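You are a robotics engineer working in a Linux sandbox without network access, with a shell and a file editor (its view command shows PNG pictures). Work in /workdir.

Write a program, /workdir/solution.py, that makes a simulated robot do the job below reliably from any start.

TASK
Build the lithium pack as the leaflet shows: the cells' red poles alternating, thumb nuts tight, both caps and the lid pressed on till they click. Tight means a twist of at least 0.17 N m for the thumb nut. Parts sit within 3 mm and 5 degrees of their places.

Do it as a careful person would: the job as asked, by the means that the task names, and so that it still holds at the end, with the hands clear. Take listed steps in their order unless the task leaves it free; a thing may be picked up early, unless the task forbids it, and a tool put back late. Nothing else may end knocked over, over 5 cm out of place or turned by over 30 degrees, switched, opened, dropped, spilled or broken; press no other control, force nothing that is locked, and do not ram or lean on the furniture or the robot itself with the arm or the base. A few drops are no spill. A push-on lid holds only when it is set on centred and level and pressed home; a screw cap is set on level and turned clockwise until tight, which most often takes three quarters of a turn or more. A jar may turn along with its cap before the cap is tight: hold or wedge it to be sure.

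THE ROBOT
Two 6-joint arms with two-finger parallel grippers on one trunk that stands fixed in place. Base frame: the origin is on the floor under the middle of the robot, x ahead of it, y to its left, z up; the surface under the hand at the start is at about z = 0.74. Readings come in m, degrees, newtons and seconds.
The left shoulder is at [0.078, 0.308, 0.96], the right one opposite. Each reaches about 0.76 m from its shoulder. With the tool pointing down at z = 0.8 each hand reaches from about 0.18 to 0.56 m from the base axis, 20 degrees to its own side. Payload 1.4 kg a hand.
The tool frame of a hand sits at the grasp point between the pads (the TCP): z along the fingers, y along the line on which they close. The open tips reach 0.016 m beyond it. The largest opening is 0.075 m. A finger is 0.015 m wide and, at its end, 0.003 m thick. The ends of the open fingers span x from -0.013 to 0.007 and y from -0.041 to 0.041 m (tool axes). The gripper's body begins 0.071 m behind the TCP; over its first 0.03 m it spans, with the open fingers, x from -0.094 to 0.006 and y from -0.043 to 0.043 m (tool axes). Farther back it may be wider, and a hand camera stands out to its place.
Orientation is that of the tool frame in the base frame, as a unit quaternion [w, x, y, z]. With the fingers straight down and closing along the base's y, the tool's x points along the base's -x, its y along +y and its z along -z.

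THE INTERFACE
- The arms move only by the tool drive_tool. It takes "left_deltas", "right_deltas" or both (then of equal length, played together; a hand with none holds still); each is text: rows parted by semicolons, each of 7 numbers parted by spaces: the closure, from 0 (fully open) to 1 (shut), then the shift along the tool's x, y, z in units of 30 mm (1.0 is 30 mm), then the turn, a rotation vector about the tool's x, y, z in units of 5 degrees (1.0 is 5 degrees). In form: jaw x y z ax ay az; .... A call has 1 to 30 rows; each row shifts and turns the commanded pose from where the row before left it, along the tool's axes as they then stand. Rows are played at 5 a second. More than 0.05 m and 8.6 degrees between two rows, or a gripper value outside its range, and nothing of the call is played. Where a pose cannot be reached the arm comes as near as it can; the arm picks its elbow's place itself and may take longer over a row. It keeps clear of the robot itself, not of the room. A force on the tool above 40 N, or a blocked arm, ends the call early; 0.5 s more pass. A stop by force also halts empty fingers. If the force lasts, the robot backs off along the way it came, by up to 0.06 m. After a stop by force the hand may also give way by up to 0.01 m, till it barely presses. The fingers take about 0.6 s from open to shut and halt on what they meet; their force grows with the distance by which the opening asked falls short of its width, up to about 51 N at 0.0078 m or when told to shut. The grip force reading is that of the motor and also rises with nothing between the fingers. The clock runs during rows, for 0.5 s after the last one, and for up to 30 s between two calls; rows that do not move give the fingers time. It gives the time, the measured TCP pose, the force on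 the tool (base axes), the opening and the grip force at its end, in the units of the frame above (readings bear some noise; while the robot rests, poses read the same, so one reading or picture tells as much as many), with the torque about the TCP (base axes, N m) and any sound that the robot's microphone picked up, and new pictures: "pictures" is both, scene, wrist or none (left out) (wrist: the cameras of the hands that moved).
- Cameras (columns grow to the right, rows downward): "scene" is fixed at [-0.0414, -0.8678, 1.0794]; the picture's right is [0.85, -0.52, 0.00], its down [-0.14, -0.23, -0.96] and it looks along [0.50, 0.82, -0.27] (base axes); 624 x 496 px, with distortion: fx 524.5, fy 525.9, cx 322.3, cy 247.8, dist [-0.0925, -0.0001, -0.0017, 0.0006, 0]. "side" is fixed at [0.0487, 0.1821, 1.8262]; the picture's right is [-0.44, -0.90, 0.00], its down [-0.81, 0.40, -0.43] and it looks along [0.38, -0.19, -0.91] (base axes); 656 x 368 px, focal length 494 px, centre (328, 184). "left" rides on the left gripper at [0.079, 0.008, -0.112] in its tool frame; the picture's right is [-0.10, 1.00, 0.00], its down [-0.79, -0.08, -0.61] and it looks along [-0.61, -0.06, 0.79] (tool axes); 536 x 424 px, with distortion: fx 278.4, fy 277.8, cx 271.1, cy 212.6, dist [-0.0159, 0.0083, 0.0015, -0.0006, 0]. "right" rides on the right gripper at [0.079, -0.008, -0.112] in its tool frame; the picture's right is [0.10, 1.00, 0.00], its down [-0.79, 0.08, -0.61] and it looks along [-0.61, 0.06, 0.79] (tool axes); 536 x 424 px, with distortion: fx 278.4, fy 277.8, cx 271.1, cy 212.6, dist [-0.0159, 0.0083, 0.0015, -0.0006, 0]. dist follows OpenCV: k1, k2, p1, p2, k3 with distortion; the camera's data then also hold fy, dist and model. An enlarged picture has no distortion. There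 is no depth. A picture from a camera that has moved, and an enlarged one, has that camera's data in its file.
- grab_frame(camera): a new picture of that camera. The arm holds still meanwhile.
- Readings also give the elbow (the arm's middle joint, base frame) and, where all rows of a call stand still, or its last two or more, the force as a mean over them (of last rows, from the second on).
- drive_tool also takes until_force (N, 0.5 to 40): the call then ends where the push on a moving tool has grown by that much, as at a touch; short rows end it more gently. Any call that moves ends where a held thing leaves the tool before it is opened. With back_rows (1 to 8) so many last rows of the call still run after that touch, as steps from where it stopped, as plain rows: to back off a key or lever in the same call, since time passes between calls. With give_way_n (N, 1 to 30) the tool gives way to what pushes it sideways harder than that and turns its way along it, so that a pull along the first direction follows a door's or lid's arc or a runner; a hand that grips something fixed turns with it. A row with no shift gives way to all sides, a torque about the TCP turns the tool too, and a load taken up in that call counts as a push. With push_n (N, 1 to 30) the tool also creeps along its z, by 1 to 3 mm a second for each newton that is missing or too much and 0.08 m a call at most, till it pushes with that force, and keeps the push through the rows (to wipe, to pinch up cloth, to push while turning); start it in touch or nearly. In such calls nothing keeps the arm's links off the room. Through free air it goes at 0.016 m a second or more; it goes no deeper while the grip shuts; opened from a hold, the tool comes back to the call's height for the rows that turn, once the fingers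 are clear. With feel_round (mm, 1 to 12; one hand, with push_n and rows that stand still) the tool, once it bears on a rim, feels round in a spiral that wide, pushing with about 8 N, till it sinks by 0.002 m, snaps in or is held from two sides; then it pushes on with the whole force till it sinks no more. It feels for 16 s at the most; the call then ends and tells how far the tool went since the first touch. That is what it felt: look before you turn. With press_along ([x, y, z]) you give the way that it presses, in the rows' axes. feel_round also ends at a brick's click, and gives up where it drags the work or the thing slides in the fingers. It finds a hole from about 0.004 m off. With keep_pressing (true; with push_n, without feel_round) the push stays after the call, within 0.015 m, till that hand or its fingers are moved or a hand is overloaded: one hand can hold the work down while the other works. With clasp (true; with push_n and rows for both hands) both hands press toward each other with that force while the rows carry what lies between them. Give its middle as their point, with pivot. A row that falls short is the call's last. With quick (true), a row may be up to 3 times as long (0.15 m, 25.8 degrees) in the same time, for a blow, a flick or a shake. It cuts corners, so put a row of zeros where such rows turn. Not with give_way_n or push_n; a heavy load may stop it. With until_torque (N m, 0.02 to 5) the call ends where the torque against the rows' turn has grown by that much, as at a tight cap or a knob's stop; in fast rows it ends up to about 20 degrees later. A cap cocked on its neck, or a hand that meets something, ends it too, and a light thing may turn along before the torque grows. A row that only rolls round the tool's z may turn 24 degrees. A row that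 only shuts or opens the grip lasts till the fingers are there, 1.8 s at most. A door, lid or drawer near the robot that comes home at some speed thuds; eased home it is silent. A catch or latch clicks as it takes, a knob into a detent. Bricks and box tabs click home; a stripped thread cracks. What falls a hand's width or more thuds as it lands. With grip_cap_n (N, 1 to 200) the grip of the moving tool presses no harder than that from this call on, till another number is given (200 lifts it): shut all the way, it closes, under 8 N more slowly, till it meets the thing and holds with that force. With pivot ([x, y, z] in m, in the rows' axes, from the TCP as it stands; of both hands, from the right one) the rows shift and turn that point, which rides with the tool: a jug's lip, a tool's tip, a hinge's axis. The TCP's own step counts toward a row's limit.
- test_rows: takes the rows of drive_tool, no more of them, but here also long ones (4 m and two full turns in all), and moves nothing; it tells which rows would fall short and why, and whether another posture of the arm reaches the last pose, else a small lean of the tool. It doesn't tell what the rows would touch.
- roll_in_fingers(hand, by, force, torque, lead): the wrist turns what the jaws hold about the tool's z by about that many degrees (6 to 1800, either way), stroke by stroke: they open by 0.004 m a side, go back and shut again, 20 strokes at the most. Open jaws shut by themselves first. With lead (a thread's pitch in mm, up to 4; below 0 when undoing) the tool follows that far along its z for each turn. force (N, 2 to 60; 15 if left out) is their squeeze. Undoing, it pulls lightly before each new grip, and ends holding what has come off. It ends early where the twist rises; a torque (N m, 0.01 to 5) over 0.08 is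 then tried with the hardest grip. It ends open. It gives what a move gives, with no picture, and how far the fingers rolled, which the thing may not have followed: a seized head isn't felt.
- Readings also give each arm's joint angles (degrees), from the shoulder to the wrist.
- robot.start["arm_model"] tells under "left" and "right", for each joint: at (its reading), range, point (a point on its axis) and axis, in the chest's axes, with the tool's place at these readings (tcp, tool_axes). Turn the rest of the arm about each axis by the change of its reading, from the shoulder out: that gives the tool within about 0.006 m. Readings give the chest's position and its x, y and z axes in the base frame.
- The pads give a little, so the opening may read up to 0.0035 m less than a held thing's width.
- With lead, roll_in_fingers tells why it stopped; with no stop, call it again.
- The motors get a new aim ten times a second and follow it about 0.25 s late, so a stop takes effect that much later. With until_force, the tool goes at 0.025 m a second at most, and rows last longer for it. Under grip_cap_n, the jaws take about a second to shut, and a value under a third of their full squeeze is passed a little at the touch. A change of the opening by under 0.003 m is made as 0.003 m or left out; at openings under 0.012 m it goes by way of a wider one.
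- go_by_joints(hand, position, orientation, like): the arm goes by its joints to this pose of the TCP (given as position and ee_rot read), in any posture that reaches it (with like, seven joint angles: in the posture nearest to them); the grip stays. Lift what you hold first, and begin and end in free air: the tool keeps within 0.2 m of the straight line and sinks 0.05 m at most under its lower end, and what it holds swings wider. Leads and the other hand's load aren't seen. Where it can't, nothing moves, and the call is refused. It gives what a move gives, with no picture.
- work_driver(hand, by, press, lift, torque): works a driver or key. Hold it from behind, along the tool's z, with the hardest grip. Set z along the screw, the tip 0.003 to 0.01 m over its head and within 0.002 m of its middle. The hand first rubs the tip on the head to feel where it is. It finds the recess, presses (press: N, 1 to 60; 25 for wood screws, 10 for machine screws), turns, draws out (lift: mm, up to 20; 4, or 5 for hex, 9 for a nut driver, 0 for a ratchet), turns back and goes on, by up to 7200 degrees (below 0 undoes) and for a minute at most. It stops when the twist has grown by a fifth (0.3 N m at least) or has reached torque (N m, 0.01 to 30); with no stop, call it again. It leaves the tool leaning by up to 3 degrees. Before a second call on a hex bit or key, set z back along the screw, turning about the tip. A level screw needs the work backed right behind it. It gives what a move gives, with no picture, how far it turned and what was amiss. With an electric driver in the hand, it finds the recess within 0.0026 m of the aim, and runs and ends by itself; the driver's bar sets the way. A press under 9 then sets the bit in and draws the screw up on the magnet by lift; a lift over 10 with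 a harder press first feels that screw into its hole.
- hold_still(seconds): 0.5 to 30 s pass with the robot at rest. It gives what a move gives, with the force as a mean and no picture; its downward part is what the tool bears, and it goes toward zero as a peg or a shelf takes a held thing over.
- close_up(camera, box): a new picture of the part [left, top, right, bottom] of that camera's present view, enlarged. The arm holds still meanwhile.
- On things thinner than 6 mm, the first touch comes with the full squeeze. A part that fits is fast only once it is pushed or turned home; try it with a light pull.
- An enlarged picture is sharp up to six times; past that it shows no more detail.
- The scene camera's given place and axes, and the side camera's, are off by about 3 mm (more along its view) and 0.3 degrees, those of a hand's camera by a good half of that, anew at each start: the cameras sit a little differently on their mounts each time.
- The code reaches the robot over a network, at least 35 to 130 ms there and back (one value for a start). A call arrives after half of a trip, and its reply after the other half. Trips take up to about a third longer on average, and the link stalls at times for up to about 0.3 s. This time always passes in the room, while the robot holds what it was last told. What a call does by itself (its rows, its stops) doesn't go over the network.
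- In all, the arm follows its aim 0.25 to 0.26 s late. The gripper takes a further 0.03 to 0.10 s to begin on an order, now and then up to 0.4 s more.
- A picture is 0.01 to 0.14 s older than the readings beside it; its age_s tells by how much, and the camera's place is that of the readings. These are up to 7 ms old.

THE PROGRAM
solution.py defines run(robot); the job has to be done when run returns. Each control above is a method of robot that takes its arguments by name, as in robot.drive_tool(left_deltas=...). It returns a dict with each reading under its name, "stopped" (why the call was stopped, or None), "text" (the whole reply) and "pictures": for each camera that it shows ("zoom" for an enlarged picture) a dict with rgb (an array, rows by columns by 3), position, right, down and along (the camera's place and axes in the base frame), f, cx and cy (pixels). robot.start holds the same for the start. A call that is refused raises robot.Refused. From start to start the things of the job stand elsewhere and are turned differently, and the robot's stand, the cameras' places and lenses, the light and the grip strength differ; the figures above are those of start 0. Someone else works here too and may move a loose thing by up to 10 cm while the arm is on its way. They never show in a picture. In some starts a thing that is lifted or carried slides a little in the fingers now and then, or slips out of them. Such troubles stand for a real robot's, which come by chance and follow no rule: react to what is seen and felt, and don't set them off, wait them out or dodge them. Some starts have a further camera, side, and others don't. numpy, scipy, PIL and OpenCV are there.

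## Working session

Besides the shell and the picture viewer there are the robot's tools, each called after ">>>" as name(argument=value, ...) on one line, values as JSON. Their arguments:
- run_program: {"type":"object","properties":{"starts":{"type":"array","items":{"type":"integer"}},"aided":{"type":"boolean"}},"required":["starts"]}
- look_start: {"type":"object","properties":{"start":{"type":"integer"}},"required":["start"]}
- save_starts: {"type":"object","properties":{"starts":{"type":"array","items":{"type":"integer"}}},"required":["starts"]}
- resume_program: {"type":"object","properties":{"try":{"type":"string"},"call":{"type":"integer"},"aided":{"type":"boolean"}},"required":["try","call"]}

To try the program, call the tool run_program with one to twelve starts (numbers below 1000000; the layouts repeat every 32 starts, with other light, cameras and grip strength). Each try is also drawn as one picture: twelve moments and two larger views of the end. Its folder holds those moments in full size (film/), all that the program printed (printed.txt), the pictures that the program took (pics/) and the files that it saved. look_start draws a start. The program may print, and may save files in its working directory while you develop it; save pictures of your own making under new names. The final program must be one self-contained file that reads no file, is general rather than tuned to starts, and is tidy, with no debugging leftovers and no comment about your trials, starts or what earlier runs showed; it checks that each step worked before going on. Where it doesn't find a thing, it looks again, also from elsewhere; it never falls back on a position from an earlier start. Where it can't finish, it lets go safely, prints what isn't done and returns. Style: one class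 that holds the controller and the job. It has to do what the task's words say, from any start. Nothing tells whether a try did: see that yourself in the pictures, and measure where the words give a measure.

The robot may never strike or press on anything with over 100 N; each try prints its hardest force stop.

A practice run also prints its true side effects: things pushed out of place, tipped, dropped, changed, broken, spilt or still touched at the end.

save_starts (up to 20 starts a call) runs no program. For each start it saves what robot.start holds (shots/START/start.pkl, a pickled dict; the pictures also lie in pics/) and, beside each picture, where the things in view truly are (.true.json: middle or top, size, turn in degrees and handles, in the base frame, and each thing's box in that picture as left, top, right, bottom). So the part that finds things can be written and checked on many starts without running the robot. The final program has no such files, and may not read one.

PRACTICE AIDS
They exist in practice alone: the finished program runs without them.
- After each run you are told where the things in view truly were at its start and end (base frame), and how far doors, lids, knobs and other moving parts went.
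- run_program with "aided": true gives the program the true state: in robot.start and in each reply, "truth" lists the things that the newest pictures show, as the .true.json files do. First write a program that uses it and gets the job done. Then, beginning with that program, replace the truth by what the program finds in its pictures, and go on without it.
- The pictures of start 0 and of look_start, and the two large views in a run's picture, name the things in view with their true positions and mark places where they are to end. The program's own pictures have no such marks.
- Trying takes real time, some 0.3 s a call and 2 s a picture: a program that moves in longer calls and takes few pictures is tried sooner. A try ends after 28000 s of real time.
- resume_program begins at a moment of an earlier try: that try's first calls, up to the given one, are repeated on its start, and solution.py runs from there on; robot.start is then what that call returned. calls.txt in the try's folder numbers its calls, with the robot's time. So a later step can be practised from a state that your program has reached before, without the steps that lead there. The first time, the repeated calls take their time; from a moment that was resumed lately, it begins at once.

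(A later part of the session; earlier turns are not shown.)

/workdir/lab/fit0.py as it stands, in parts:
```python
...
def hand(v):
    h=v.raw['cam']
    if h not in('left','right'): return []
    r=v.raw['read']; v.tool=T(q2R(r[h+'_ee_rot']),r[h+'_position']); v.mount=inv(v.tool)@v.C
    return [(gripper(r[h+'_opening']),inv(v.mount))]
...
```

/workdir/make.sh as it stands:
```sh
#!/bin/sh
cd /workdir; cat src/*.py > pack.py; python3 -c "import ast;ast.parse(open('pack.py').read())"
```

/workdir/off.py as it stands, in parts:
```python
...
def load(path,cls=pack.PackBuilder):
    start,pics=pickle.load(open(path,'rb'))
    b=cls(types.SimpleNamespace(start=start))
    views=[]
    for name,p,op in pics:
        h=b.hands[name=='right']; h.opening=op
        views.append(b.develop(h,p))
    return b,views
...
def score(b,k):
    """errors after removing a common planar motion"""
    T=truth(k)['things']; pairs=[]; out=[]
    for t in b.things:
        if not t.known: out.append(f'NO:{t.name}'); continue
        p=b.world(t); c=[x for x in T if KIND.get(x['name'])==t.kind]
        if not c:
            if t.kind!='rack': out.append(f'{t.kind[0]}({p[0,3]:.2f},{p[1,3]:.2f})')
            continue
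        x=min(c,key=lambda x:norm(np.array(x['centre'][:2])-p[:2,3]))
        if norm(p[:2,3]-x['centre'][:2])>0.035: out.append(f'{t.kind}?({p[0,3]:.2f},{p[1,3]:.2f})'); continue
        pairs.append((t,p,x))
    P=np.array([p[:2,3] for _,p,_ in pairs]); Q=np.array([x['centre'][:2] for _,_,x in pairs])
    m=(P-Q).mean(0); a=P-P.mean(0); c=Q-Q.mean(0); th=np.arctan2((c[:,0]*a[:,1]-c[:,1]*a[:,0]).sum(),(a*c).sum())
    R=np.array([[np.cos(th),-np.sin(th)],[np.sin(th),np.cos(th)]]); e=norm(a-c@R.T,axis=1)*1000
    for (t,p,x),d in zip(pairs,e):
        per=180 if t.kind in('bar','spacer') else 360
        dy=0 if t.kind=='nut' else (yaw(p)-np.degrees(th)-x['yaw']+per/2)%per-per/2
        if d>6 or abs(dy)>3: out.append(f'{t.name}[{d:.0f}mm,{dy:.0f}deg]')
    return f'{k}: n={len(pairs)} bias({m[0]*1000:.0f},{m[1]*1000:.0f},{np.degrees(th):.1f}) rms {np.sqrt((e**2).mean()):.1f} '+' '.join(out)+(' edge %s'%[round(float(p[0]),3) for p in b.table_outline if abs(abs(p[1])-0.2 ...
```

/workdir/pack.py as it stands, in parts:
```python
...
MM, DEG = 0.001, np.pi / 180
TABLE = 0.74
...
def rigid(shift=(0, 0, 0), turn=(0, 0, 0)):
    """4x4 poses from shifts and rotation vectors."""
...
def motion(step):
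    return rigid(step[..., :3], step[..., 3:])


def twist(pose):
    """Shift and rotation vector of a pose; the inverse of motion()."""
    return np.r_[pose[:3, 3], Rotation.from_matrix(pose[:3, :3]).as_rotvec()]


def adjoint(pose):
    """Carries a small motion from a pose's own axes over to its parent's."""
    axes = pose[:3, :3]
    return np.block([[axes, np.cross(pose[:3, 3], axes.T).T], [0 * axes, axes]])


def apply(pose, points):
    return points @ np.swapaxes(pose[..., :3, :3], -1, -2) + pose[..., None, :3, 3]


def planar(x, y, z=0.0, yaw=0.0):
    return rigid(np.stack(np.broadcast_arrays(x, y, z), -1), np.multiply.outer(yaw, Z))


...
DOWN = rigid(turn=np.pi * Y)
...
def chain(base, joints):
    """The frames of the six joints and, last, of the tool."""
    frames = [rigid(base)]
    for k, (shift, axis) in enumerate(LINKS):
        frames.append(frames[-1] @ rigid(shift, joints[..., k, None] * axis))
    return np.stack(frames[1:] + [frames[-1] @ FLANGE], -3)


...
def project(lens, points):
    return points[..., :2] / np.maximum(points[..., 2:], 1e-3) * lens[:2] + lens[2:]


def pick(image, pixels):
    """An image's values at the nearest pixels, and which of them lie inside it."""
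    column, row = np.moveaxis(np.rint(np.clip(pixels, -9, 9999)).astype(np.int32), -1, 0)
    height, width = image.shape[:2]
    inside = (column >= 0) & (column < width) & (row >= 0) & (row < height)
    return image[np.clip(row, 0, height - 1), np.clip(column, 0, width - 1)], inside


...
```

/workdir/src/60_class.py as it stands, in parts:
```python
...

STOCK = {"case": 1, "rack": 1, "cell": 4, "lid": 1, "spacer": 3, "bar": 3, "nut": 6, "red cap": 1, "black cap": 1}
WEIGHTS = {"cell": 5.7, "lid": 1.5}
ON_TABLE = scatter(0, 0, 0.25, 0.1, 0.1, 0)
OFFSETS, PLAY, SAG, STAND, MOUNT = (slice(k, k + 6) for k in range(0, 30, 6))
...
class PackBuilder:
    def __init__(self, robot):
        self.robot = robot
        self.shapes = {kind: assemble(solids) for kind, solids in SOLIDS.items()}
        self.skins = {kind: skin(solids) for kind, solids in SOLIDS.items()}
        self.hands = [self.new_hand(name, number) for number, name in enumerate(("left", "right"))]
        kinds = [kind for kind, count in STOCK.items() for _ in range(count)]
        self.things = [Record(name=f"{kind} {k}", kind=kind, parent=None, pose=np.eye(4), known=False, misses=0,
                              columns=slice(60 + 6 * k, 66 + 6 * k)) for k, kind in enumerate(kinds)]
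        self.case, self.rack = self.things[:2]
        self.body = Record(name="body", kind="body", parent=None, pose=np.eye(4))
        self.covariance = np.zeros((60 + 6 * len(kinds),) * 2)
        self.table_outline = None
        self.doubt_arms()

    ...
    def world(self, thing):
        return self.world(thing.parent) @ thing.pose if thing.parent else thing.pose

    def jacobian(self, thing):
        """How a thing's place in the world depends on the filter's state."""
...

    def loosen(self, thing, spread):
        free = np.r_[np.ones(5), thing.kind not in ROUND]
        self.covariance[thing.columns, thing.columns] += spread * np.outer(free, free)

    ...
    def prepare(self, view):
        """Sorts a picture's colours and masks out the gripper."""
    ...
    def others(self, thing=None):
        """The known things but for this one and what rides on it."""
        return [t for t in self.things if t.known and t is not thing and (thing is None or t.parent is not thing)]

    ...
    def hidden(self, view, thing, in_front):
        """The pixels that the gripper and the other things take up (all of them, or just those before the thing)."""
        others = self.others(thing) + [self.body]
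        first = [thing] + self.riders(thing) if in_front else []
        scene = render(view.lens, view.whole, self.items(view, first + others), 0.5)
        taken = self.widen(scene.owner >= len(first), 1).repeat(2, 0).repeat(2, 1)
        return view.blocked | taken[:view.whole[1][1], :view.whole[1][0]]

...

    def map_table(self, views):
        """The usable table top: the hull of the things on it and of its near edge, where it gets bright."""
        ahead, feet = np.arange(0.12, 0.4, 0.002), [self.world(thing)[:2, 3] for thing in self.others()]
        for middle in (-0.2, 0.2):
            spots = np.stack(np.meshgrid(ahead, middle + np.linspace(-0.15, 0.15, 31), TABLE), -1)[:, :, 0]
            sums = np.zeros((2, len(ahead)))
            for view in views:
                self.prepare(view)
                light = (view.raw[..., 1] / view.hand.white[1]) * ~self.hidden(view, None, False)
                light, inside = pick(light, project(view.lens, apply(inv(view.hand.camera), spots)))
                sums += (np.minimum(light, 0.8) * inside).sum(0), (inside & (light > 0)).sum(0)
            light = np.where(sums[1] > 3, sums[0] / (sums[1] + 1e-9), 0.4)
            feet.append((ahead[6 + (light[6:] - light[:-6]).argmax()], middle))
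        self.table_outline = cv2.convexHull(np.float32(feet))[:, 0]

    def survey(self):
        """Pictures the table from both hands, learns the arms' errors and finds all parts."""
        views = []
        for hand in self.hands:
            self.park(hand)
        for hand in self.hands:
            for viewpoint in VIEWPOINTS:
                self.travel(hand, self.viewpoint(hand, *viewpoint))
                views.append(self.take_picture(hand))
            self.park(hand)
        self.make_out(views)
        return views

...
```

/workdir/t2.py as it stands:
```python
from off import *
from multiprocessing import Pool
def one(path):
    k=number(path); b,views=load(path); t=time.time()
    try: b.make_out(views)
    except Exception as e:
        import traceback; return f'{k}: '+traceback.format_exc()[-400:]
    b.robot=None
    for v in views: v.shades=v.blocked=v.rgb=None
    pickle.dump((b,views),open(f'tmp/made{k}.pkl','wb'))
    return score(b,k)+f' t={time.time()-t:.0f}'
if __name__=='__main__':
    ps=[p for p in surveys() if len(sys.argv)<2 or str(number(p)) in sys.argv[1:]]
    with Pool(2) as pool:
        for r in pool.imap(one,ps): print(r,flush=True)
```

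```bash
cd /workdir; cat > t20.py <<'EOF'
from off import *
np.set_printoptions(precision=2,suppress=True,linewidth=200)
log=pickle.load(open('runs/012_start4/log.pkl','rb'))
print(log[1][3])
for k in (4,10,11):
    log=pickle.load(open(f'runs/012_start{k}/log.pkl','rb'))
    print(k)
    prev=log[0]
    for e in log[:38 if k==4 else 0]:
        print(e[0],(e[1]-prev[1])/DEG,(e[2]-prev[2])/DEG,(e[1]-e[2])/DEG, e[3]['left_force'])
        prev=e
    for part in (log[:38],log[38:]):
        A=np.array([e[1] for e in part])/DEG; Q=np.array([e[2] for e in part])/DEG
        dq=np.diff(Q,axis=0); lag=(A-Q)[1:]
        for j in range(6):
            up=lag[dq[:,j]>0.15,j]; dn=lag[dq[:,j]<-0.15,j]
            print(j,'up %.2f +-%.2f dn %.2f +-%.2f'%(up.mean(),up.std(),dn.mean(),dn.std()),' half %.2f mid %.2f'%((up.mean()-dn.mean())/2,(up.mean()+dn.mean())/2))
EOF
python3 t20.py
```

```text
{'stopped': None, 'text': "time: 2.4\nleft_position: [0.3737, 0.1692, 0.9048]\nleft_ee_rot: [-0.012, 0.144, 0.989, 0.019]\nleft_force: [4.7, -2.1, 0.0]\nleft_moment: [-0.06, 0.02, -0.03]\nleft_opening: 0.075\nleft_gripper_force: 0.1\nleft_joint angles: [22.6, 28.1, 0.0, 87.0, 66.8, 91.7, 6.1]\nleft_elbow: [0.1928, 0.244, 1.193]\nright_position: [0.2655, -0.0645, 0.9797]\nright_ee_rot: [0.001, 0.0, 1.0, 0.0]\nright_force: [0.9, -0.9, 0.6]\nright_moment: [0.01, 0.01, 0.01]\nright_opening: 0.075\nright_gripper_force: 0.0\nright_joint angles: [43.4, 15.5, 0.0, 87.0, 77.4, 90.1, 43.3]\nright_elbow: [0.1258, -0.238, 1.2141]\nleft joints allow a turn about the tool's z of: [130.0, -110.0]\nchest position: [0.0, -0.0, 0.9602]\nchest axes: [[1.0, 0.0, 0.0], [0.0, 1.0, 0.0], [0.0, 0.0, 1.0]]", 'time': 2.4, 'left_position': [0.3737, 0.1692, 0.9048], 'left_ee_rot': [-0.012, 0.144, 0.989, 0.019], 'left_force':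 [4.7, -2.1, 0.0], 'left_moment': [-0.06, 0.02, -0.03], 'left_opening': 0.075, 'left_gripper_force': 0.1, 'left_joint angles': [22.6, 28.1, 0.0, 87.0, 66.8, 91.7, 6.1], 'left_elbow': [0.1928, 0.244, 1.193], 'right_position': [0.2655, -0.0645, 0.9797], 'right_ee_rot': [0.001, 0.0, 1.0, 0.0], 'right_force': [0.9, -0.9, 0.6], 'right_moment': [0.01, 0.01, 0.01], 'right_opening': 0.075, 'right_gripper_force': 0.0, 'right_joint angles': [43.4, 15.5, 0.0, 87.0, 77.4, 90.1, 43.3], 'right_elbow': [0.1258, -0.238, 1.2141], "left joints allow a turn about the tool's z of": [130.0, -110.0], 'chest position': [0.0, -0.0, 0.9602], 'chest axes': [[1.0, 0.0, 0.0], [0.0, 1.0, 0.0], [0.0, 0.0, 1.0]]}
4
go [0. 0. 0. 0. 0. 0.] [0. 0. 0. 0. 0. 0.] [-0.04  0.24 -0.18 -0.22 -0.09 -0.03] [-2.9, 1.9, -0.9]
step [ 2. -2.  2.  2.  2.  2.] [ 1.84 -1.39  1.49  1.86  2.1   1.66] [ 0.13 -0.37  0.32 -0.08 -0.18  0.31] [4.7, -2.1, 0.0]
step [ 0.2 -0.2  0.2  0.2  0.2  0.2] [ 0.56 -0.26  0.17  0.16 -0.13  0.14] [-0.23 -0.31  0.36 -0.05  0.15  0.37] [-3.5, 0.4, -1.2]
step [ 0.2 -0.2  0.2  0.2  0.2  0.2] [-0.02 -0.47  0.53  0.03  0.33  0.25] [-0.02 -0.04  0.02  0.13  0.02  0.32] [2.2, -1.1, 0.2]
step [-0.2  0.2 -0.2 -0.2 -0.2 -0.2] [-0.14  0.11 -0.25  0.26 -0.03  0.14] [-0.07  0.05  0.08 -0.33 -0.15 -0.02] [-1.9, -0.1, 0.1]
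step [-0.2  0.2 -0.2 -0.2 -0.2 -0.2] [-0.13  0.    0.05 -0.5  -0.36 -0.34] [-0.15  0.25 -0.17 -0.03  0.01  0.12] [-0.9, 1.3, -1.8]
step [-0.2  0.2 -0.2 -0.2 -0.2 -0.2] [-0.15  0.31 -0.35  0.04 -0.   -0.19] [-0.19  0.14 -0.02 -0.27 -0.19  0.11] [-3.7, 1.9, 0.0]
step [-0.2  0.2 -0.2 -0.2 -0.2 -0.2] [-0.08  0.2  -0.22 -0.44 -0.47 -0.07] [-0.32  0.15  0.   -0.03  0.08 -0.03] [3.9, -1.2, 0.9]
step [-0.2  0.2 -0.2 -0.2 -0.2 -0.2] [-0.42  0.23 -0.25  0.05  0.11 -0.04] [-0.1   0.12  0.05 -0.27 -0.23 -0.19] [-1.6, 0.8, 0.0]
step [-0.2  0.2 -0.2 -0.2 -0.2 -0.2] [-0.17  0.35 -0.38 -0.11 -0.55 -0.31] [-0.13 -0.03  0.23 -0.37  0.12 -0.09] [-3.8, 1.5, -1.9]
step [-0.2  0.2 -0.2 -0.2 -0.2 -0.2] [-0.34  0.03 -0.03 -0.19  0.17  0.  ] [ 0.01  0.14  0.06 -0.38 -0.24 -0.29] [-1.8, 1.1, 0.3]
step [-0.2  0.2 -0.2 -0.2 -0.2 -0.2] [-0.03  0.12 -0.04 -0.48 -0.6  -0.68] [-0.16  0.22 -0.1  -0.1   0.16  0.19] [-5.1, 2.5, -0.9]
step [-0.5  0.5 -0.5 -0.5 -0.5 -0.5] [-0.54  0.64 -0.75 -0.34 -0.36 -0.16] [-0.12  0.08  0.15 -0.26  0.02 -0.16] [-4.5, 2.6, -2.0]
step [-1.  1. -1. -1. -1. -1.] [-0.87  0.81 -0.78 -1.12 -1.02 -0.99] [-0.25  0.27 -0.07 -0.14  0.04 -0.17] [-8.0, 2.4, -1.7]
step [-0.1  0.1 -0.1 -0.1 -0.1 -0.1] [-0.38  0.16 -0.25 -0.03  0.03 -0.09] [ 0.03  0.21  0.08 -0.21 -0.09 -0.18] [-2.0, 0.8, -0.2]
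step [-0.1  0.1 -0.1 -0.1 -0.1 -0.1] [-0.08 -0.01  0.02 -0.01  0.    0.08] [ 0.01  0.32 -0.04 -0.3  -0.19 -0.36] [-2.5, 0.6, 0.3]
step [ 0.5 -0.5  0.5  0.5  0.5  0.5] [ 0.29  0.02 -0.04  0.53  0.1  -0.05] [ 0.22 -0.19  0.5  -0.33  0.2   0.19] [0.1, 0.0, -0.1]
step [ 0.5 -0.5  0.5  0.5  0.5  0.5] [ 0.5  -0.22  0.39  0.36  0.69  0.53] [ 0.22 -0.48  0.61 -0.19  0.01  0.15] [-3.8, 0.7, -0.7]
step [ 0.2 -0.2  0.2  0.2  0.2  0.2] [ 0.34 -0.08  0.15  0.05 -0.03  0.01] [ 0.08 -0.6   0.66 -0.04  0.24  0.34] [2.2, -1.2, 1.4]
step [ 0.2 -0.2  0.2  0.2  0.2  0.2] [ 0.22 -0.36  0.47  0.09  0.3   0.26] [ 0.07 -0.43  0.39  0.07  0.14  0.28] [3.1, -1.8, 0.5]
step [ 0.2 -0.2  0.2  0.2  0.2  0.2] [ 0.2  -0.23  0.27  0.11  0.08  0.37] [ 0.07 -0.4   0.33  0.16  0.26  0.12] [1.5, -0.6, 0.6]
step [ 0.2 -0.2  0.2  0.2  0.2  0.2] [ 0.12 -0.39  0.49 -0.01  0.33  0.24] [ 0.14 -0.21  0.04  0.38  0.12  0.08] [1.3, -1.4, 0.4]
step [ 0.1 -0.1  0.1  0.1  0.1  0.1] [ 0.31 -0.06 -0.16  0.81 -0.03  0.17] [-0.06 -0.25  0.3  -0.33  0.26  0.02] [-1.7, -0.3, -1.2]
step [ 0.1 -0.1  0.1  0.1  0.1  0.1] [ 0.12 -0.07  0.11 -0.04  0.   -0.01] [-0.08 -0.27  0.29 -0.2   0.36  0.12] [-0.3, 0.3, -0.6]
hold [0. 0. 0. 0. 0. 0.] [0. 0. 0. 0. 0. 0.] [-0.08 -0.27  0.29 -0.2   0.36  0.12] [-0.5, 0.0, 0.0]
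hold [0. 0. 0. 0. 0. 0.] [0. 0. 0. 0. 0. 0.] [-0.08 -0.27  0.29 -0.2   0.36  0.12] [-0.4, -0.5, -0.8]
rand [-0.58  2.33 -0.6  -3.05  0.26 -0.43] [-0.43  1.62 -0.11 -3.31  0.35 -0.38] [-0.23  0.44 -0.21  0.06  0.27  0.08] [-0.7, -0.3, 2.2]
rand [-1.32 -0.36  0.05  2.4  -1.32  0.15] [-1.33  0.17  0.02  2.27 -1.01  0.17] [-0.22 -0.09 -0.18  0.19 -0.04  0.06] [1.1, -1.7, 1.1]
rand [-0.3  -1.12 -1.27  0.46  0.02 -1.26] [-0.46 -0.94 -0.74  0.1  -0.16 -1.18] [-0.06 -0.27 -0.71  0.55  0.14 -0.02] [0.4, -0.1, -0.8]
rand [-0.07 -0.14  0.74 -1.31  1.88  1.95] [-0.17 -0.14  0.04 -1.05  1.87  1.91] [ 0.04 -0.27 -0.01  0.29  0.15  0.02] [1.5, -1.5, 0.2]
rand [-2.89 -2.45 -0.27 -0.22 -1.62 -1.18] [-2.97 -2.19 -0.56  0.24 -1.61 -0.88] [ 0.11 -0.53  0.28 -0.17  0.14 -0.29] [3.9, -1.4, -1.2]
rand [ 7.24  1.17 -0.3   3.7   0.65  0.67] [7.17 0.54 0.38 3.18 0.58 0.51] [ 0.18  0.09 -0.4   0.34  0.21 -0.13] [-6.2, 2.9, -1.8]
rand [-3.95 -0.8   0.82 -2.9  -2.81 -2.02] [-3.76 -0.2   0.16 -2.14 -2.52 -1.9 ] [-0.   -0.51  0.26 -0.42 -0.08 -0.25] [1.0, -0.4, -0.6]
rand [ 0.66  1.05 -0.4  -0.02  1.89  0.27] [ 0.56  0.1  -0.03 -0.41  1.38  0.  ] [ 0.1   0.44 -0.11 -0.03  0.43  0.01] [-1.6, 0.6, -0.5]
rand [ 1.    2.75  0.63 -1.37  1.04  0.01] [ 1.14  2.65  0.7  -1.35  1.38 -0.1 ] [-0.04  0.55 -0.18 -0.05  0.1   0.11] [-7.5, 2.0, -0.7]
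rand [ 0.43 -2.94  0.89  1.2  -2.97  0.28] [ 0.27 -1.95  0.13  1.56 -2.53  0.3 ] [ 0.12 -0.44  0.58 -0.42 -0.34  0.1 ] [1.5, -0.7, 0.0]
rand [-1.24  2.02 -2.84 -1.63  2.17 -0.23] [-0.8   1.31 -2.59 -1.54  1.52 -0.36] [-0.32  0.26  0.33 -0.51  0.31  0.23] [-7.0, 3.8, -2.1]
rand [ 0.27  0.73 -1.    2.04  1.54  0.25] [ 0.    0.77 -0.84  1.77  1.59  0.11] [-0.05  0.22  0.17 -0.23  0.25  0.38] [5.3, -1.3, -0.3]
0 up 0.07 +-0.13 dn -0.10 +-0.12  half 0.09 mid -0.02
1 up 0.19 +-0.17 dn -0.36 +-0.14  half 0.27 mid -0.09
2 up 0.17 +-0.29 dn 0.07 +-0.25  half 0.05 mid 0.12
3 up -0.15 +-0.22 dn -0.13 +-0.21  half -0.01 mid -0.14
4 up 0.12 +-0.18 dn 0.02 +-0.14  half 0.05 mid 0.07
5 up 0.12 +-0.13 dn -0.02 +-0.17  half 0.07 mid 0.05
0 up -0.02 +-0.11 dn -0.16 +-0.18  half 0.07 mid -0.09
1 up 0.28 +-0.26 dn -0.14 +-0.19  half 0.21 mid 0.07
2 up -0.02 +-0.35 dn -0.28 +-0.40  half 0.13 mid -0.15
3 up -0.02 +-0.29 dn 0.03 +-0.26  half -0.03 mid 0.00
4 up 0.23 +-0.13 dn 0.03 +-0.14  half 0.10 mid 0.13
5 up 0.21 +-0.11 dn -0.05 +-0.13  half 0.13 mid 0.08
10
0 up 0.07 +-0.15 dn -0.16 +-0.07  half 0.12 mid -0.05
1 up 0.18 +-0.23 dn -0.23 +-0.13  half 0.21 mid -0.03
2 up -0.06 +-0.19 dn -0.04 +-0.30  half -0.01 mid -0.05
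3 up 0.15 +-0.23 dn -0.06 +-0.25  half 0.11 mid 0.05
4 up 0.16 +-0.13 dn -0.08 +-0.15  half 0.12 mid 0.04
5 up 0.03 +-0.16 dn -0.10 +-0.12  half 0.07 mid -0.03
0 up -0.05 +-0.16 dn -0.14 +-0.10  half 0.05 mid -0.09
1 up 0.30 +-0.17 dn -0.33 +-0.17  half 0.31 mid -0.02
2 up 0.25 +-0.33 dn -0.00 +-0.29  half 0.13 mid 0.13
3 up -0.18 +-0.21 dn -0.07 +-0.16  half -0.05 mid -0.13
4 up 0.12 +-0.15 dn -0.09 +-0.18  half 0.11 mid 0.02
5 up 0.10 +-0.17 dn -0.11 +-0.16  half 0.10 mid -0.00
11
0 up 0.06 +-0.10 dn -0.12 +-0.13  half 0.09 mid -0.03
1 up 0.22 +-0.16 dn -0.41 +-0.14  half 0.32 mid -0.09
2 up 0.15 +-0.27 dn -0.14 +-0.23  half 0.15 mid 0.01
3 up -0.04 +-0.17 dn -0.08 +-0.23  half 0.02 mid -0.06
4 up 0.22 +-0.12 dn -0.14 +-0.08  half 0.18 mid 0.04
5 up 0.09 +-0.11 dn -0.04 +-0.17  half 0.06 mid 0.02
0 up 0.02 +-0.11 dn -0.16 +-0.10  half 0.09 mid -0.07
1 up 0.08 +-0.16 dn -0.40 +-0.17  half 0.24 mid -0.16
2 up 0.10 +-0.14 dn 0.05 +-0.23  half 0.03 mid 0.07
3 up -0.10 +-0.17 dn -0.10 +-0.23  half -0.00 mid -0.10
4 up 0.08 +-0.14 dn -0.05 +-0.18  half 0.06 mid 0.02
5 up 0.19 +-0.15 dn -0.13 +-0.19  half 0.16 mid 0.03
```

```bash
cd /workdir; cat > t21.py <<'EOF'
from off import *
np.set_printoptions(precision=2,suppress=True,linewidth=200)
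b,_=pickle.load(open('tmp/made4.pkl','rb')); base=b.hands[0].base
log=pickle.load(open('runs/012_start4/log.pkl','rb'))
prev=log[0]
for e in log[:38]:
    A=chain(base,e[1])[6]; P=chain(base,e[2])[6]; A0=chain(base,prev[1])[6]; P0=chain(base,prev[2])[6]
    j=np.array(e[3]['left_joint angles'])[[0,1,3,4,5,6]]; j0=np.array(prev[3]['left_joint angles'])[[0,1,3,4,5,6]]
    print(e[0],'%.1f'%e[3]['time'],(A-A0)[:3,3]/MM,(P-P0)[:3,3]/MM,(P-A)[:3,3]/MM,twist(inv(A)@P)[3:]/DEG, j-j0)
    prev=e
EOF
python3 t21.py; cat runs/012_start4/calls.txt | head -8
```

```text
go 1.6 [0. 0. 0.] [0. 0. 0.] [-1.26  1.07  0.91] [-0.1   0.15 -0.07] [0. 0. 0. 0. 0. 0.]
step 2.4 [-8.31 21.51  5.96] [-6.2 20.1  4.2] [ 0.85 -0.34 -0.85] [-0.2   0.1   0.44] [-2.  -1.4  1.5  1.8  2.   1.5]
step 3.1 [-0.89  2.11  0.6 ] [-0.1  3.1  1. ] [ 1.64  0.65 -0.45] [0.15 0.02 0.14] [-0.4 -0.2  0.1  0.3 -0.1  0.2]
step 3.9 [-0.9  2.1  0.6] [-1.9  1.5  0.8] [ 0.65  0.05 -0.25] [ 0.03 -0.11  0.3 ] [ 0.  -0.5  0.5  0.   0.4  0.3]
step 4.7 [ 0.9 -2.1 -0.6] [-0.3 -1.   0.5] [-0.56  1.15  0.85] [-0.17  0.19 -0.09] [ 0.1  0.1 -0.2  0.2  0.   0.1]
step 5.4 [ 0.89 -2.11 -0.6 ] [ 1.1 -2.1 -0.6] [-0.35  1.16  0.85] [ 0.02 -0.04 -0.03] [ 0.1 -0.1  0.1 -0.5 -0.5 -0.4]
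step 6.2 [ 0.88 -2.12 -0.6 ] [ 0.9 -1.2 -0.5] [-0.33  2.08  0.95] [-0.2   0.14 -0.08] [ 0.2  0.3 -0.3  0.   0.1 -0.1]
step 6.9 [ 0.87 -2.13 -0.6 ] [ 1.9 -2.7 -0.7] [0.7  1.5  0.85] [ 0.1  -0.11 -0.35] [ 0.   0.3 -0.3 -0.4 -0.5 -0.2]
step 7.7 [ 0.86 -2.13 -0.6 ] [-0.1 -2.3 -0.4] [-0.26  1.34  1.05] [-0.24  0.09 -0.29] [ 0.4  0.2 -0.2  0.   0.   0. ]
step 8.5 [ 0.85 -2.14 -0.6 ] [ 0.9 -3.  -0.7] [-0.21  0.48  0.95] [ 0.11  0.18 -0.21] [ 0.3  0.2 -0.3 -0.2 -0.4 -0.2]
step 9.2 [ 0.84 -2.15 -0.6 ] [ 0.2 -1.8 -0.2] [-0.85  0.82  1.34] [-0.26  0.15 -0.28] [ 0.3  0.2 -0.2  0.   0.1  0. ]
step 10.0 [ 0.83 -2.15 -0.6 ] [ 1.3 -2.1 -0.9] [-0.37  0.88  1.04] [ 0.17 -0.01  0.03] [ 0.   0.1  0.  -0.5 -0.5 -0.6]
step 10.8 [ 2.01 -5.42 -1.48] [ 2.4 -5.7 -1.3] [0.01 0.6  1.22] [ 0.02  0.03 -0.28] [ 0.6  0.6 -0.7 -0.4 -0.4 -0.3]
step 11.5 [  3.8  -10.97  -2.95] [  3.8 -10.1  -2.7] [0.01 1.47 1.47] [ 0.04 -0.06 -0.42] [ 0.8  0.8 -0.7 -1.2 -1.  -1. ]
step 12.3 [ 0.36 -1.11 -0.29] [ 0.1 -2.5 -0.1] [-0.25  0.07  1.66] [-0.08 -0.08 -0.15] [ 0.4  0.1 -0.3  0.   0.   0. ]
step 13.1 [ 0.36 -1.11 -0.29] [-0.3 -0.5  0. ] [-0.91  0.68  1.96] [-0.19  0.01 -0.35] [0.1 0.  0.  0.  0.  0. ]
step 13.8 [-1.83  5.52  1.47] [-0.9  2.8  0.4] [ 0.02 -2.04  0.89] [0.2  0.04 0.41] [-0.3  0.   0.   0.5  0.   0. ]
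step 14.6 [-1.91  5.48  1.48] [-0.9  5.6  0.1] [ 1.03 -1.92 -0.49] [0.01 0.06 0.38] [-0.6 -0.2  0.4  0.4  0.7  0.5]
step 15.4 [-0.78  2.18  0.59] [ 0.1  2.2 -0. ] [ 1.91 -1.9  -1.08] [ 0.24 -0.01  0.42] [-0.3 -0.1  0.1  0.1  0.   0. ]
step 16.1 [-0.8   2.17  0.59] [-1.3  2.8  0.5] [ 1.41 -1.27 -1.17] [ 0.14 -0.02  0.35] [-0.1 -0.4  0.6  0.   0.4  0.4]
step 16.9 [-0.81  2.17  0.59] [-0.9  1.7  0.5] [ 1.32 -1.74 -1.27] [ 0.26 -0.07  0.18] [-0.3 -0.1  0.1  0.2  0.   0.2]
step 17.7 [-0.82  2.16  0.59] [-1.2  2.2  0.5] [ 0.94 -1.7  -1.36] [ 0.14 -0.19  0.22] [-0.1 -0.4  0.5 -0.1  0.3  0.3]
step 18.4 [-0.41  1.08  0.3 ] [-1.6  2.5  1.6] [-0.25 -0.28 -0.06] [ 0.23  0.3  -0.04] [-0.3  0.  -0.2  0.9  0.   0.1]
step 19.2 [-0.42  1.07  0.3 ] [0.  0.8 0. ] [ 0.17 -0.55 -0.36] [0.34 0.21 0.04] [-0.1 -0.1  0.   0.   0.   0. ]
hold 20.2 [0. 0. 0.] [0. 0. 0.] [ 0.17 -0.55 -0.36] [0.34 0.21 0.04] [0. 0. 0. 0. 0. 0.]
hold 22.3 [0. 0. 0.] [0. 0. 0.] [ 0.17 -0.55 -0.36] [0.34 0.21 0.04] [0. 0. 0. 0. 0. 0.]
rand 23.1 [ 11.11  -7.63 -13.81] [ 11.   -6.3 -11.6] [0.06 0.78 1.85] [ 0.29 -0.27 -0.16] [ 0.4  1.5  0.1 -3.5  0.4 -0.3]
rand 23.8 [-14.08  -6.87   3.93] [-13.7  -6.2   0.8] [ 0.44  1.45 -1.28] [-0.04  0.07 -0.16] [ 1.3  0.2  0.   2.4 -1.1  0.2]
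rand 24.6 [ 4.71 -3.17 11.29] [ 2.9 -4.   8.1] [-1.37  0.61 -4.47] [ 0.11  0.43 -0.09] [ 0.5 -0.9 -0.8  0.  -0.1 -1.2]
rand 25.4 [ 3.43  2.29 -2.85] [ 5.3  0.7 -0.2] [ 0.51 -0.97 -1.82] [0.16 0.01 0.06] [ 0.2 -0.2  0.1 -1.   1.9  1.9]
rand 26.1 [ -6.24 -21.49  15.48] [ -7.2 -21.8  15.3] [-0.46 -1.29 -2.01] [ 0.11  0.44 -0.18] [ 3.  -2.1 -0.6  0.3 -1.6 -0.9]
rand 27.1 [ 6.35 47.95 -3.34] [ 5.7 47.7 -2.5] [-1.11 -1.54 -1.16] [ 0.21 -0.01  0.05] [-7.2  0.5  0.4  3.1  0.6  0.5]
rand 28.1 [ -4.59 -31.57  -0.1 ] [ -4.3 -29.6  -0.7] [-0.82  0.43 -1.76] [-0.12  0.67 -0.28] [ 3.7 -0.2  0.2 -2.1 -2.6 -1.8]
rand 28.8 [ 5.11  8.   -4.93] [ 4.9  6.  -0.9] [-1.02 -1.58  2.27] [ 0.46 -0.28  0.11] [-0.5  0.1 -0.1 -0.4  1.5  0. ]
rand 29.7 [  3.48   8.57 -19.47] [  4.1  10.4 -19.1] [-0.4   0.26  2.64] [ 0.12 -0.31  0.07] [-1.2  2.7  0.7 -1.3  1.3 -0.2]
rand 30.4 [-8.21 -3.19 15.16] [-7.  -3.4 12.3] [ 0.81  0.05 -0.22] [-0.36  0.26  0.2 ] [-0.2 -2.   0.2  1.5 -2.6  0.3]
rand 31.2 [16.86 -8.87 -2.75] [16.4 -7.6  0.6] [0.35 1.32 3.14] [ 0.3  -0.07 -0.09] [ 0.8  1.4 -2.8 -1.4  1.6 -0.3]
rand 32.1 [-1.49  7.27  0.52] [-1.8  5.8 -0.5] [ 0.03 -0.15  2.12] [ 0.26 -0.15  0.32] [ 0.   0.8 -0.8  1.7  1.6  0.1]
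1 1.6 s drive_tool
2 2.4 s drive_tool
3 3.1 s drive_tool
4 3.9 s drive_tool
5 4.7 s drive_tool
6 5.4 s drive_tool
7 6.2 s drive_tool
8 6.9 s drive_tool
```

```bash
cd /workdir
cat > src/35_job.py <<'EOF'
# ---------------------------------------------------------------- the pack, and how its parts are gripped

STOCK = {"case": 1, "rack": 1, "cell": 4, "lid": 1, "spacer": 3, "bar": 3, "nut": 6, "red cap": 1, "black cap": 1}
FLOOR = 4
STUDS = np.array([[0, -25, 105], [0, 25, 105]]) * MM
# The leaflet's steps: kind, and x, y, z (mm) and yaw in the case.  The marks are on its -y wall, with + at the -x end.
LEAFLET = ([("spacer", x, 0, FLOOR, 0) for x in (-50, 0, 50)]
           + [("cell", x, 0, FLOOR, yaw) for x, yaw in ((-75, 0), (25, 0), (-25, 180), (75, 180))]
           + [("bar", x, y, FLOOR + 105, 0) for x, y in ((-50, 25), (0, -25), (50, 25))]
           + [("nut", x, y, FLOOR + 107, 0) for x, y in ((-75, 25), (-25, 25), (-25, -25), (25, -25), (25, 25), (75, 25))]
           + [("red cap", -75, -25, FLOOR + 105, 0), ("black cap", 75, -25, FLOOR + 105, 0), ("lid", 0, 0, 57.5, 0)])


def grip(sides, tip, bite, turns, gap=5, entry=0, rise=0, weight=0.0, tilts=(0, 10, 20, 30, 40)):
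    """A kind's grasps, from its sides (yaw, width, cost, x, y) and the fingertips' height and bite on it.

    It looks the same in so many turns.  The fingers open by gap on each side.  Its seat takes
    it from entry above, and it clears the pack at rise."""
    grasps = [Record(pose=planar(x * MM, y * MM, (tip + bite / 2 * np.cos(tilt * DEG) + 5 * abs(np.sin(tilt * DEG))) * MM, yaw * DEG)
                     @ rigid(turn=-tilt * DEG * Y) @ DOWN @ rigid((bite / 2 - 16) * MM * Z),
                     width=width * MM, tilt=tilt, cost=cost + (tilt / 25)**2) for yaw, width, cost, x, y in sides for tilt in tilts]
    return Record(grasps=grasps, turns=planar(0, 0, 0, np.arange(turns) * 2 * np.pi / turns), bite=bite * MM, gap=gap * MM,
                  entry=entry * MM, rise=max(entry + 10, rise) * MM, weight=weight,
                  poses=np.array([g.pose for g in grasps]), costs=np.array([g.cost for g in grasps]))


GRIPS = {
    "case": grip([(yaw, 8, 0, 97.5, 0) for yaw in (90, -90)] + [(yaw, 12, 1, x, 46.5) for yaw in (0, 180) for x in (-25, 25)],
                 48, 20, 2, gap=8, tilts=(0, 15, 30)),
    "spacer": grip([(90, 12, 0, 0, 0)], 42, 20, 2, gap=7, entry=64),
    "cell": grip([(yaw, 36, 0, 0, 0) for yaw in (90, -90)], 73, 27, 1, gap=4, entry=64, rise=120, weight=5.7),
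    "bar": grip([(90, 17, 0, 0, 0), (0, 20.5, 2.5, 0, 0)], 3.5, 10, 2, entry=10),
    "nut": grip([(0, 21.5, 0, 0, 0)], 15, 9, 24, entry=8),
    "red cap": grip([(0, 22, 0, 0, 0)], 8, 14, 24, entry=10),
    "black cap": grip([(0, 22, 0, 0, 0)], 8, 14, 24, entry=10),
    "lid": grip([(0, 14.4, 0, 0, 0)], 90, 21, 2, gap=7, entry=11, rise=85, weight=1.5),
}


EOF
python3 - <<'EOF'
import re
p='/workdir/src/60_class.py'; s=open(p).read()
s=s.replace('''STOCK = {"case": 1, "rack": 1, "cell": 4, "lid": 1, "spacer": 3, "bar": 3, "nut": 6, "red cap": 1, "black cap": 1}
WEIGHTS = {"cell": 5.7, "lid": 1.5}
''','')
s=s.replace('''        self.table_outline = None
''','''        self.seats = [Record(name=f"{kind} at ({x}, {y})", kind=kind, pose=planar(x * MM, y * MM, z * MM, yaw * DEG), part=None, done=False)
                      for kind, x, y, z, yaw in LEAFLET]
        self.table = None
''')
s=s.replace('''    def loosen(self, thing, spread):''','''    def hand_over(self, thing, parent, ideal, kept, spread, frame=np.eye(4)):
        """Passes a thing to a new parent.  Seen at a frame on it, only the kept parts of its offset from an ideal pose remain."""
        place = self.world(thing) @ frame
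        offset = twist(inv((self.world(parent) if parent else np.eye(4)) @ ideal @ frame) @ place) * kept
        change = np.eye(len(self.covariance))
        change[thing.columns] = (adjoint(frame) @ np.diag(kept) @ adjoint(inv(place))
                                 @ (self.jacobian(thing) - (self.jacobian(parent) if parent else 0)))
        self.covariance = change @ self.covariance @ change.T
        thing.parent, thing.pose = parent, ideal @ frame @ motion(offset) @ inv(frame)
        self.loosen(thing, adjoint(frame) @ spread @ adjoint(frame).T)

    def loosen(self, thing, spread):''')
a=s.index('    def map_table'); b=s.index('    def survey')
s=s[:a]+'''    def map_table(self, views):
        """The usable table top: from its near edge, where it gets bright, as far as things stand on it."""
        ahead = np.arange(0.12, 0.4, 0.002)
        spots = np.stack(np.meshgrid(ahead, np.linspace(-0.35, 0.35, 71), TABLE), -1)[:, :, 0]
        sums = np.zeros((2, len(ahead)))
        for view in views:
            self.prepare(view)
            light = (view.raw[..., 1] / view.hand.white[1]) * ~self.hidden(view, None, False)
            light, inside = pick(light, project(view.lens, apply(inv(view.hand.camera), spots)))
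            sums += (np.minimum(light, 0.8) * inside).sum(0), (inside & (light > 0)).sum(0)
        light = np.where(sums[1] > 3, sums[0] / (sums[1] + 1e-9), 0.4)
        edge, sideways = ahead[6 + (light[6:] - light[:-6]).argmax()], [self.world(thing)[1, 3] for thing in self.others()]
        self.table = np.array([[max(edge + 0.01, 0.175), min(sideways)], [edge + 0.38, max(sideways)]])

'''+s[b:]
open(p,'w').write(s)
p='/workdir/off.py'; s=open(p).read()
a=s.index("+(' edge %s'")
s=s[:a]+"+f' table {np.round(b.table,3).tolist()}'\n"
open(p,'w').write(s)
EOF
./make.sh; python3 t2.py
```

```text
0: n=16 bias(2,2,0.4) rms 0.7 l(0.56,-0.32) nut?(0.71,-0.32) r(0.47,-0.41) b(0.29,-0.48) table [[0.262, -0.481], [0.632, 0.44]] t=12
1: n=16 bias(-1,0,-0.1) rms 0.6 l(0.39,-0.30) nut?(0.29,-0.46) r(0.39,-0.06) b(0.54,-0.31) table [[0.175, -0.457], [0.528, 0.44]] t=10
2: n=16 bias(-1,-0,-0.1) rms 0.9 l(0.71,-0.29) nut?(0.55,-0.11) r(0.40,-0.34) b(0.38,-0.42) table [[0.258, -0.418], [0.628, 0.457]] t=11
3: n=16 bias(1,-1,-0.1) rms 1.6 l(0.60,-0.34) nut?(0.66,-0.01) r(0.31,-0.31) b(0.31,-0.20) table [[0.258, -0.518], [0.628, 0.478]] t=7
4: n=16 bias(-1,1,-0.0) rms 0.4 l(0.53,-0.25) nut?(0.48,0.02) r(0.31,-0.26) b(0.37,-0.40) table [[0.175, -0.401], [0.528, 0.505]] t=9
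5: n=16 bias(-1,-0,-0.2) rms 0.9 l(0.63,-0.49) nut?(0.44,-0.19) r(0.50,-0.47) b(0.49,-0.43) table [[0.306, -0.52], [0.676, 0.366]] t=12
6: n=16 bias(-1,0,0.1) rms 0.7 l(0.39,-0.13) nut?(0.28,0.02) r(0.73,0.04) b(0.40,-0.29) table [[0.258, -0.322], [0.628, 0.557]] t=8
7: n=16 bias(0,-1,0.2) rms 0.9 l(0.54,-0.35) nut?(0.44,-0.15) r(0.31,-0.47) b(0.49,-0.20) table [[0.258, -0.473], [0.628, 0.493]] t=7
8: n=16 bias(-1,-0,-0.2) rms 0.6 l(0.68,-0.35) nut?(0.57,-0.24) r(0.46,-0.21) b(0.40,-0.13) table [[0.306, -0.427], [0.676, 0.33]] t=9
9: n=16 bias(-2,0,0.2) rms 0.8 l(0.51,-0.27) NO:nut 18 r(0.24,-0.14) b(0.38,-0.23) table [[0.212, -0.459], [0.582, 0.455]] t=8
10: n=16 bias(-7,0,-0.4) rms 0.7 l(0.46,-0.34) nut?(0.30,-0.46) r(0.38,-0.17) b(0.24,-0.30) table [[0.175, -0.465], [0.526, 0.402]] t=9
11: n=16 bias(-0,-1,0.0) rms 1.0 l(0.52,-0.54) nut?(0.52,-0.38) r(0.35,-0.35) b(0.19,-0.48) table [[0.175, -0.619], [0.528, 0.351]] t=10
12: n=16 bias(0,-1,0.1) rms 0.7 l(0.65,-0.30) nut?(0.36,-0.15) r(0.22,-0.04) b(0.42,-0.11) table [[0.214, -0.43], [0.584, 0.419]] t=8
13: n=16 bias(-0,0,0.1) rms 0.8 l(0.59,-0.46) nut?(0.43,-0.20) r(0.28,-0.50) b(0.42,-0.48) table [[0.26, -0.582], [0.63, 0.459]] t=10
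14: n=16 bias(0,-1,0.0) rms 0.7 l(0.64,-0.35) nut?(0.43,-0.50) r(0.45,-0.46) b(0.31,-0.35) table [[0.214, -0.501], [0.584, 0.443]] t=9
15: n=16 bias(-2,0,0.4) rms 1.2 l(0.74,-0.33) nut?(0.41,-0.23) r(0.37,-0.32) b(0.33,-0.37) table [[0.306, -0.44], [0.676, 0.426]] t=9
```

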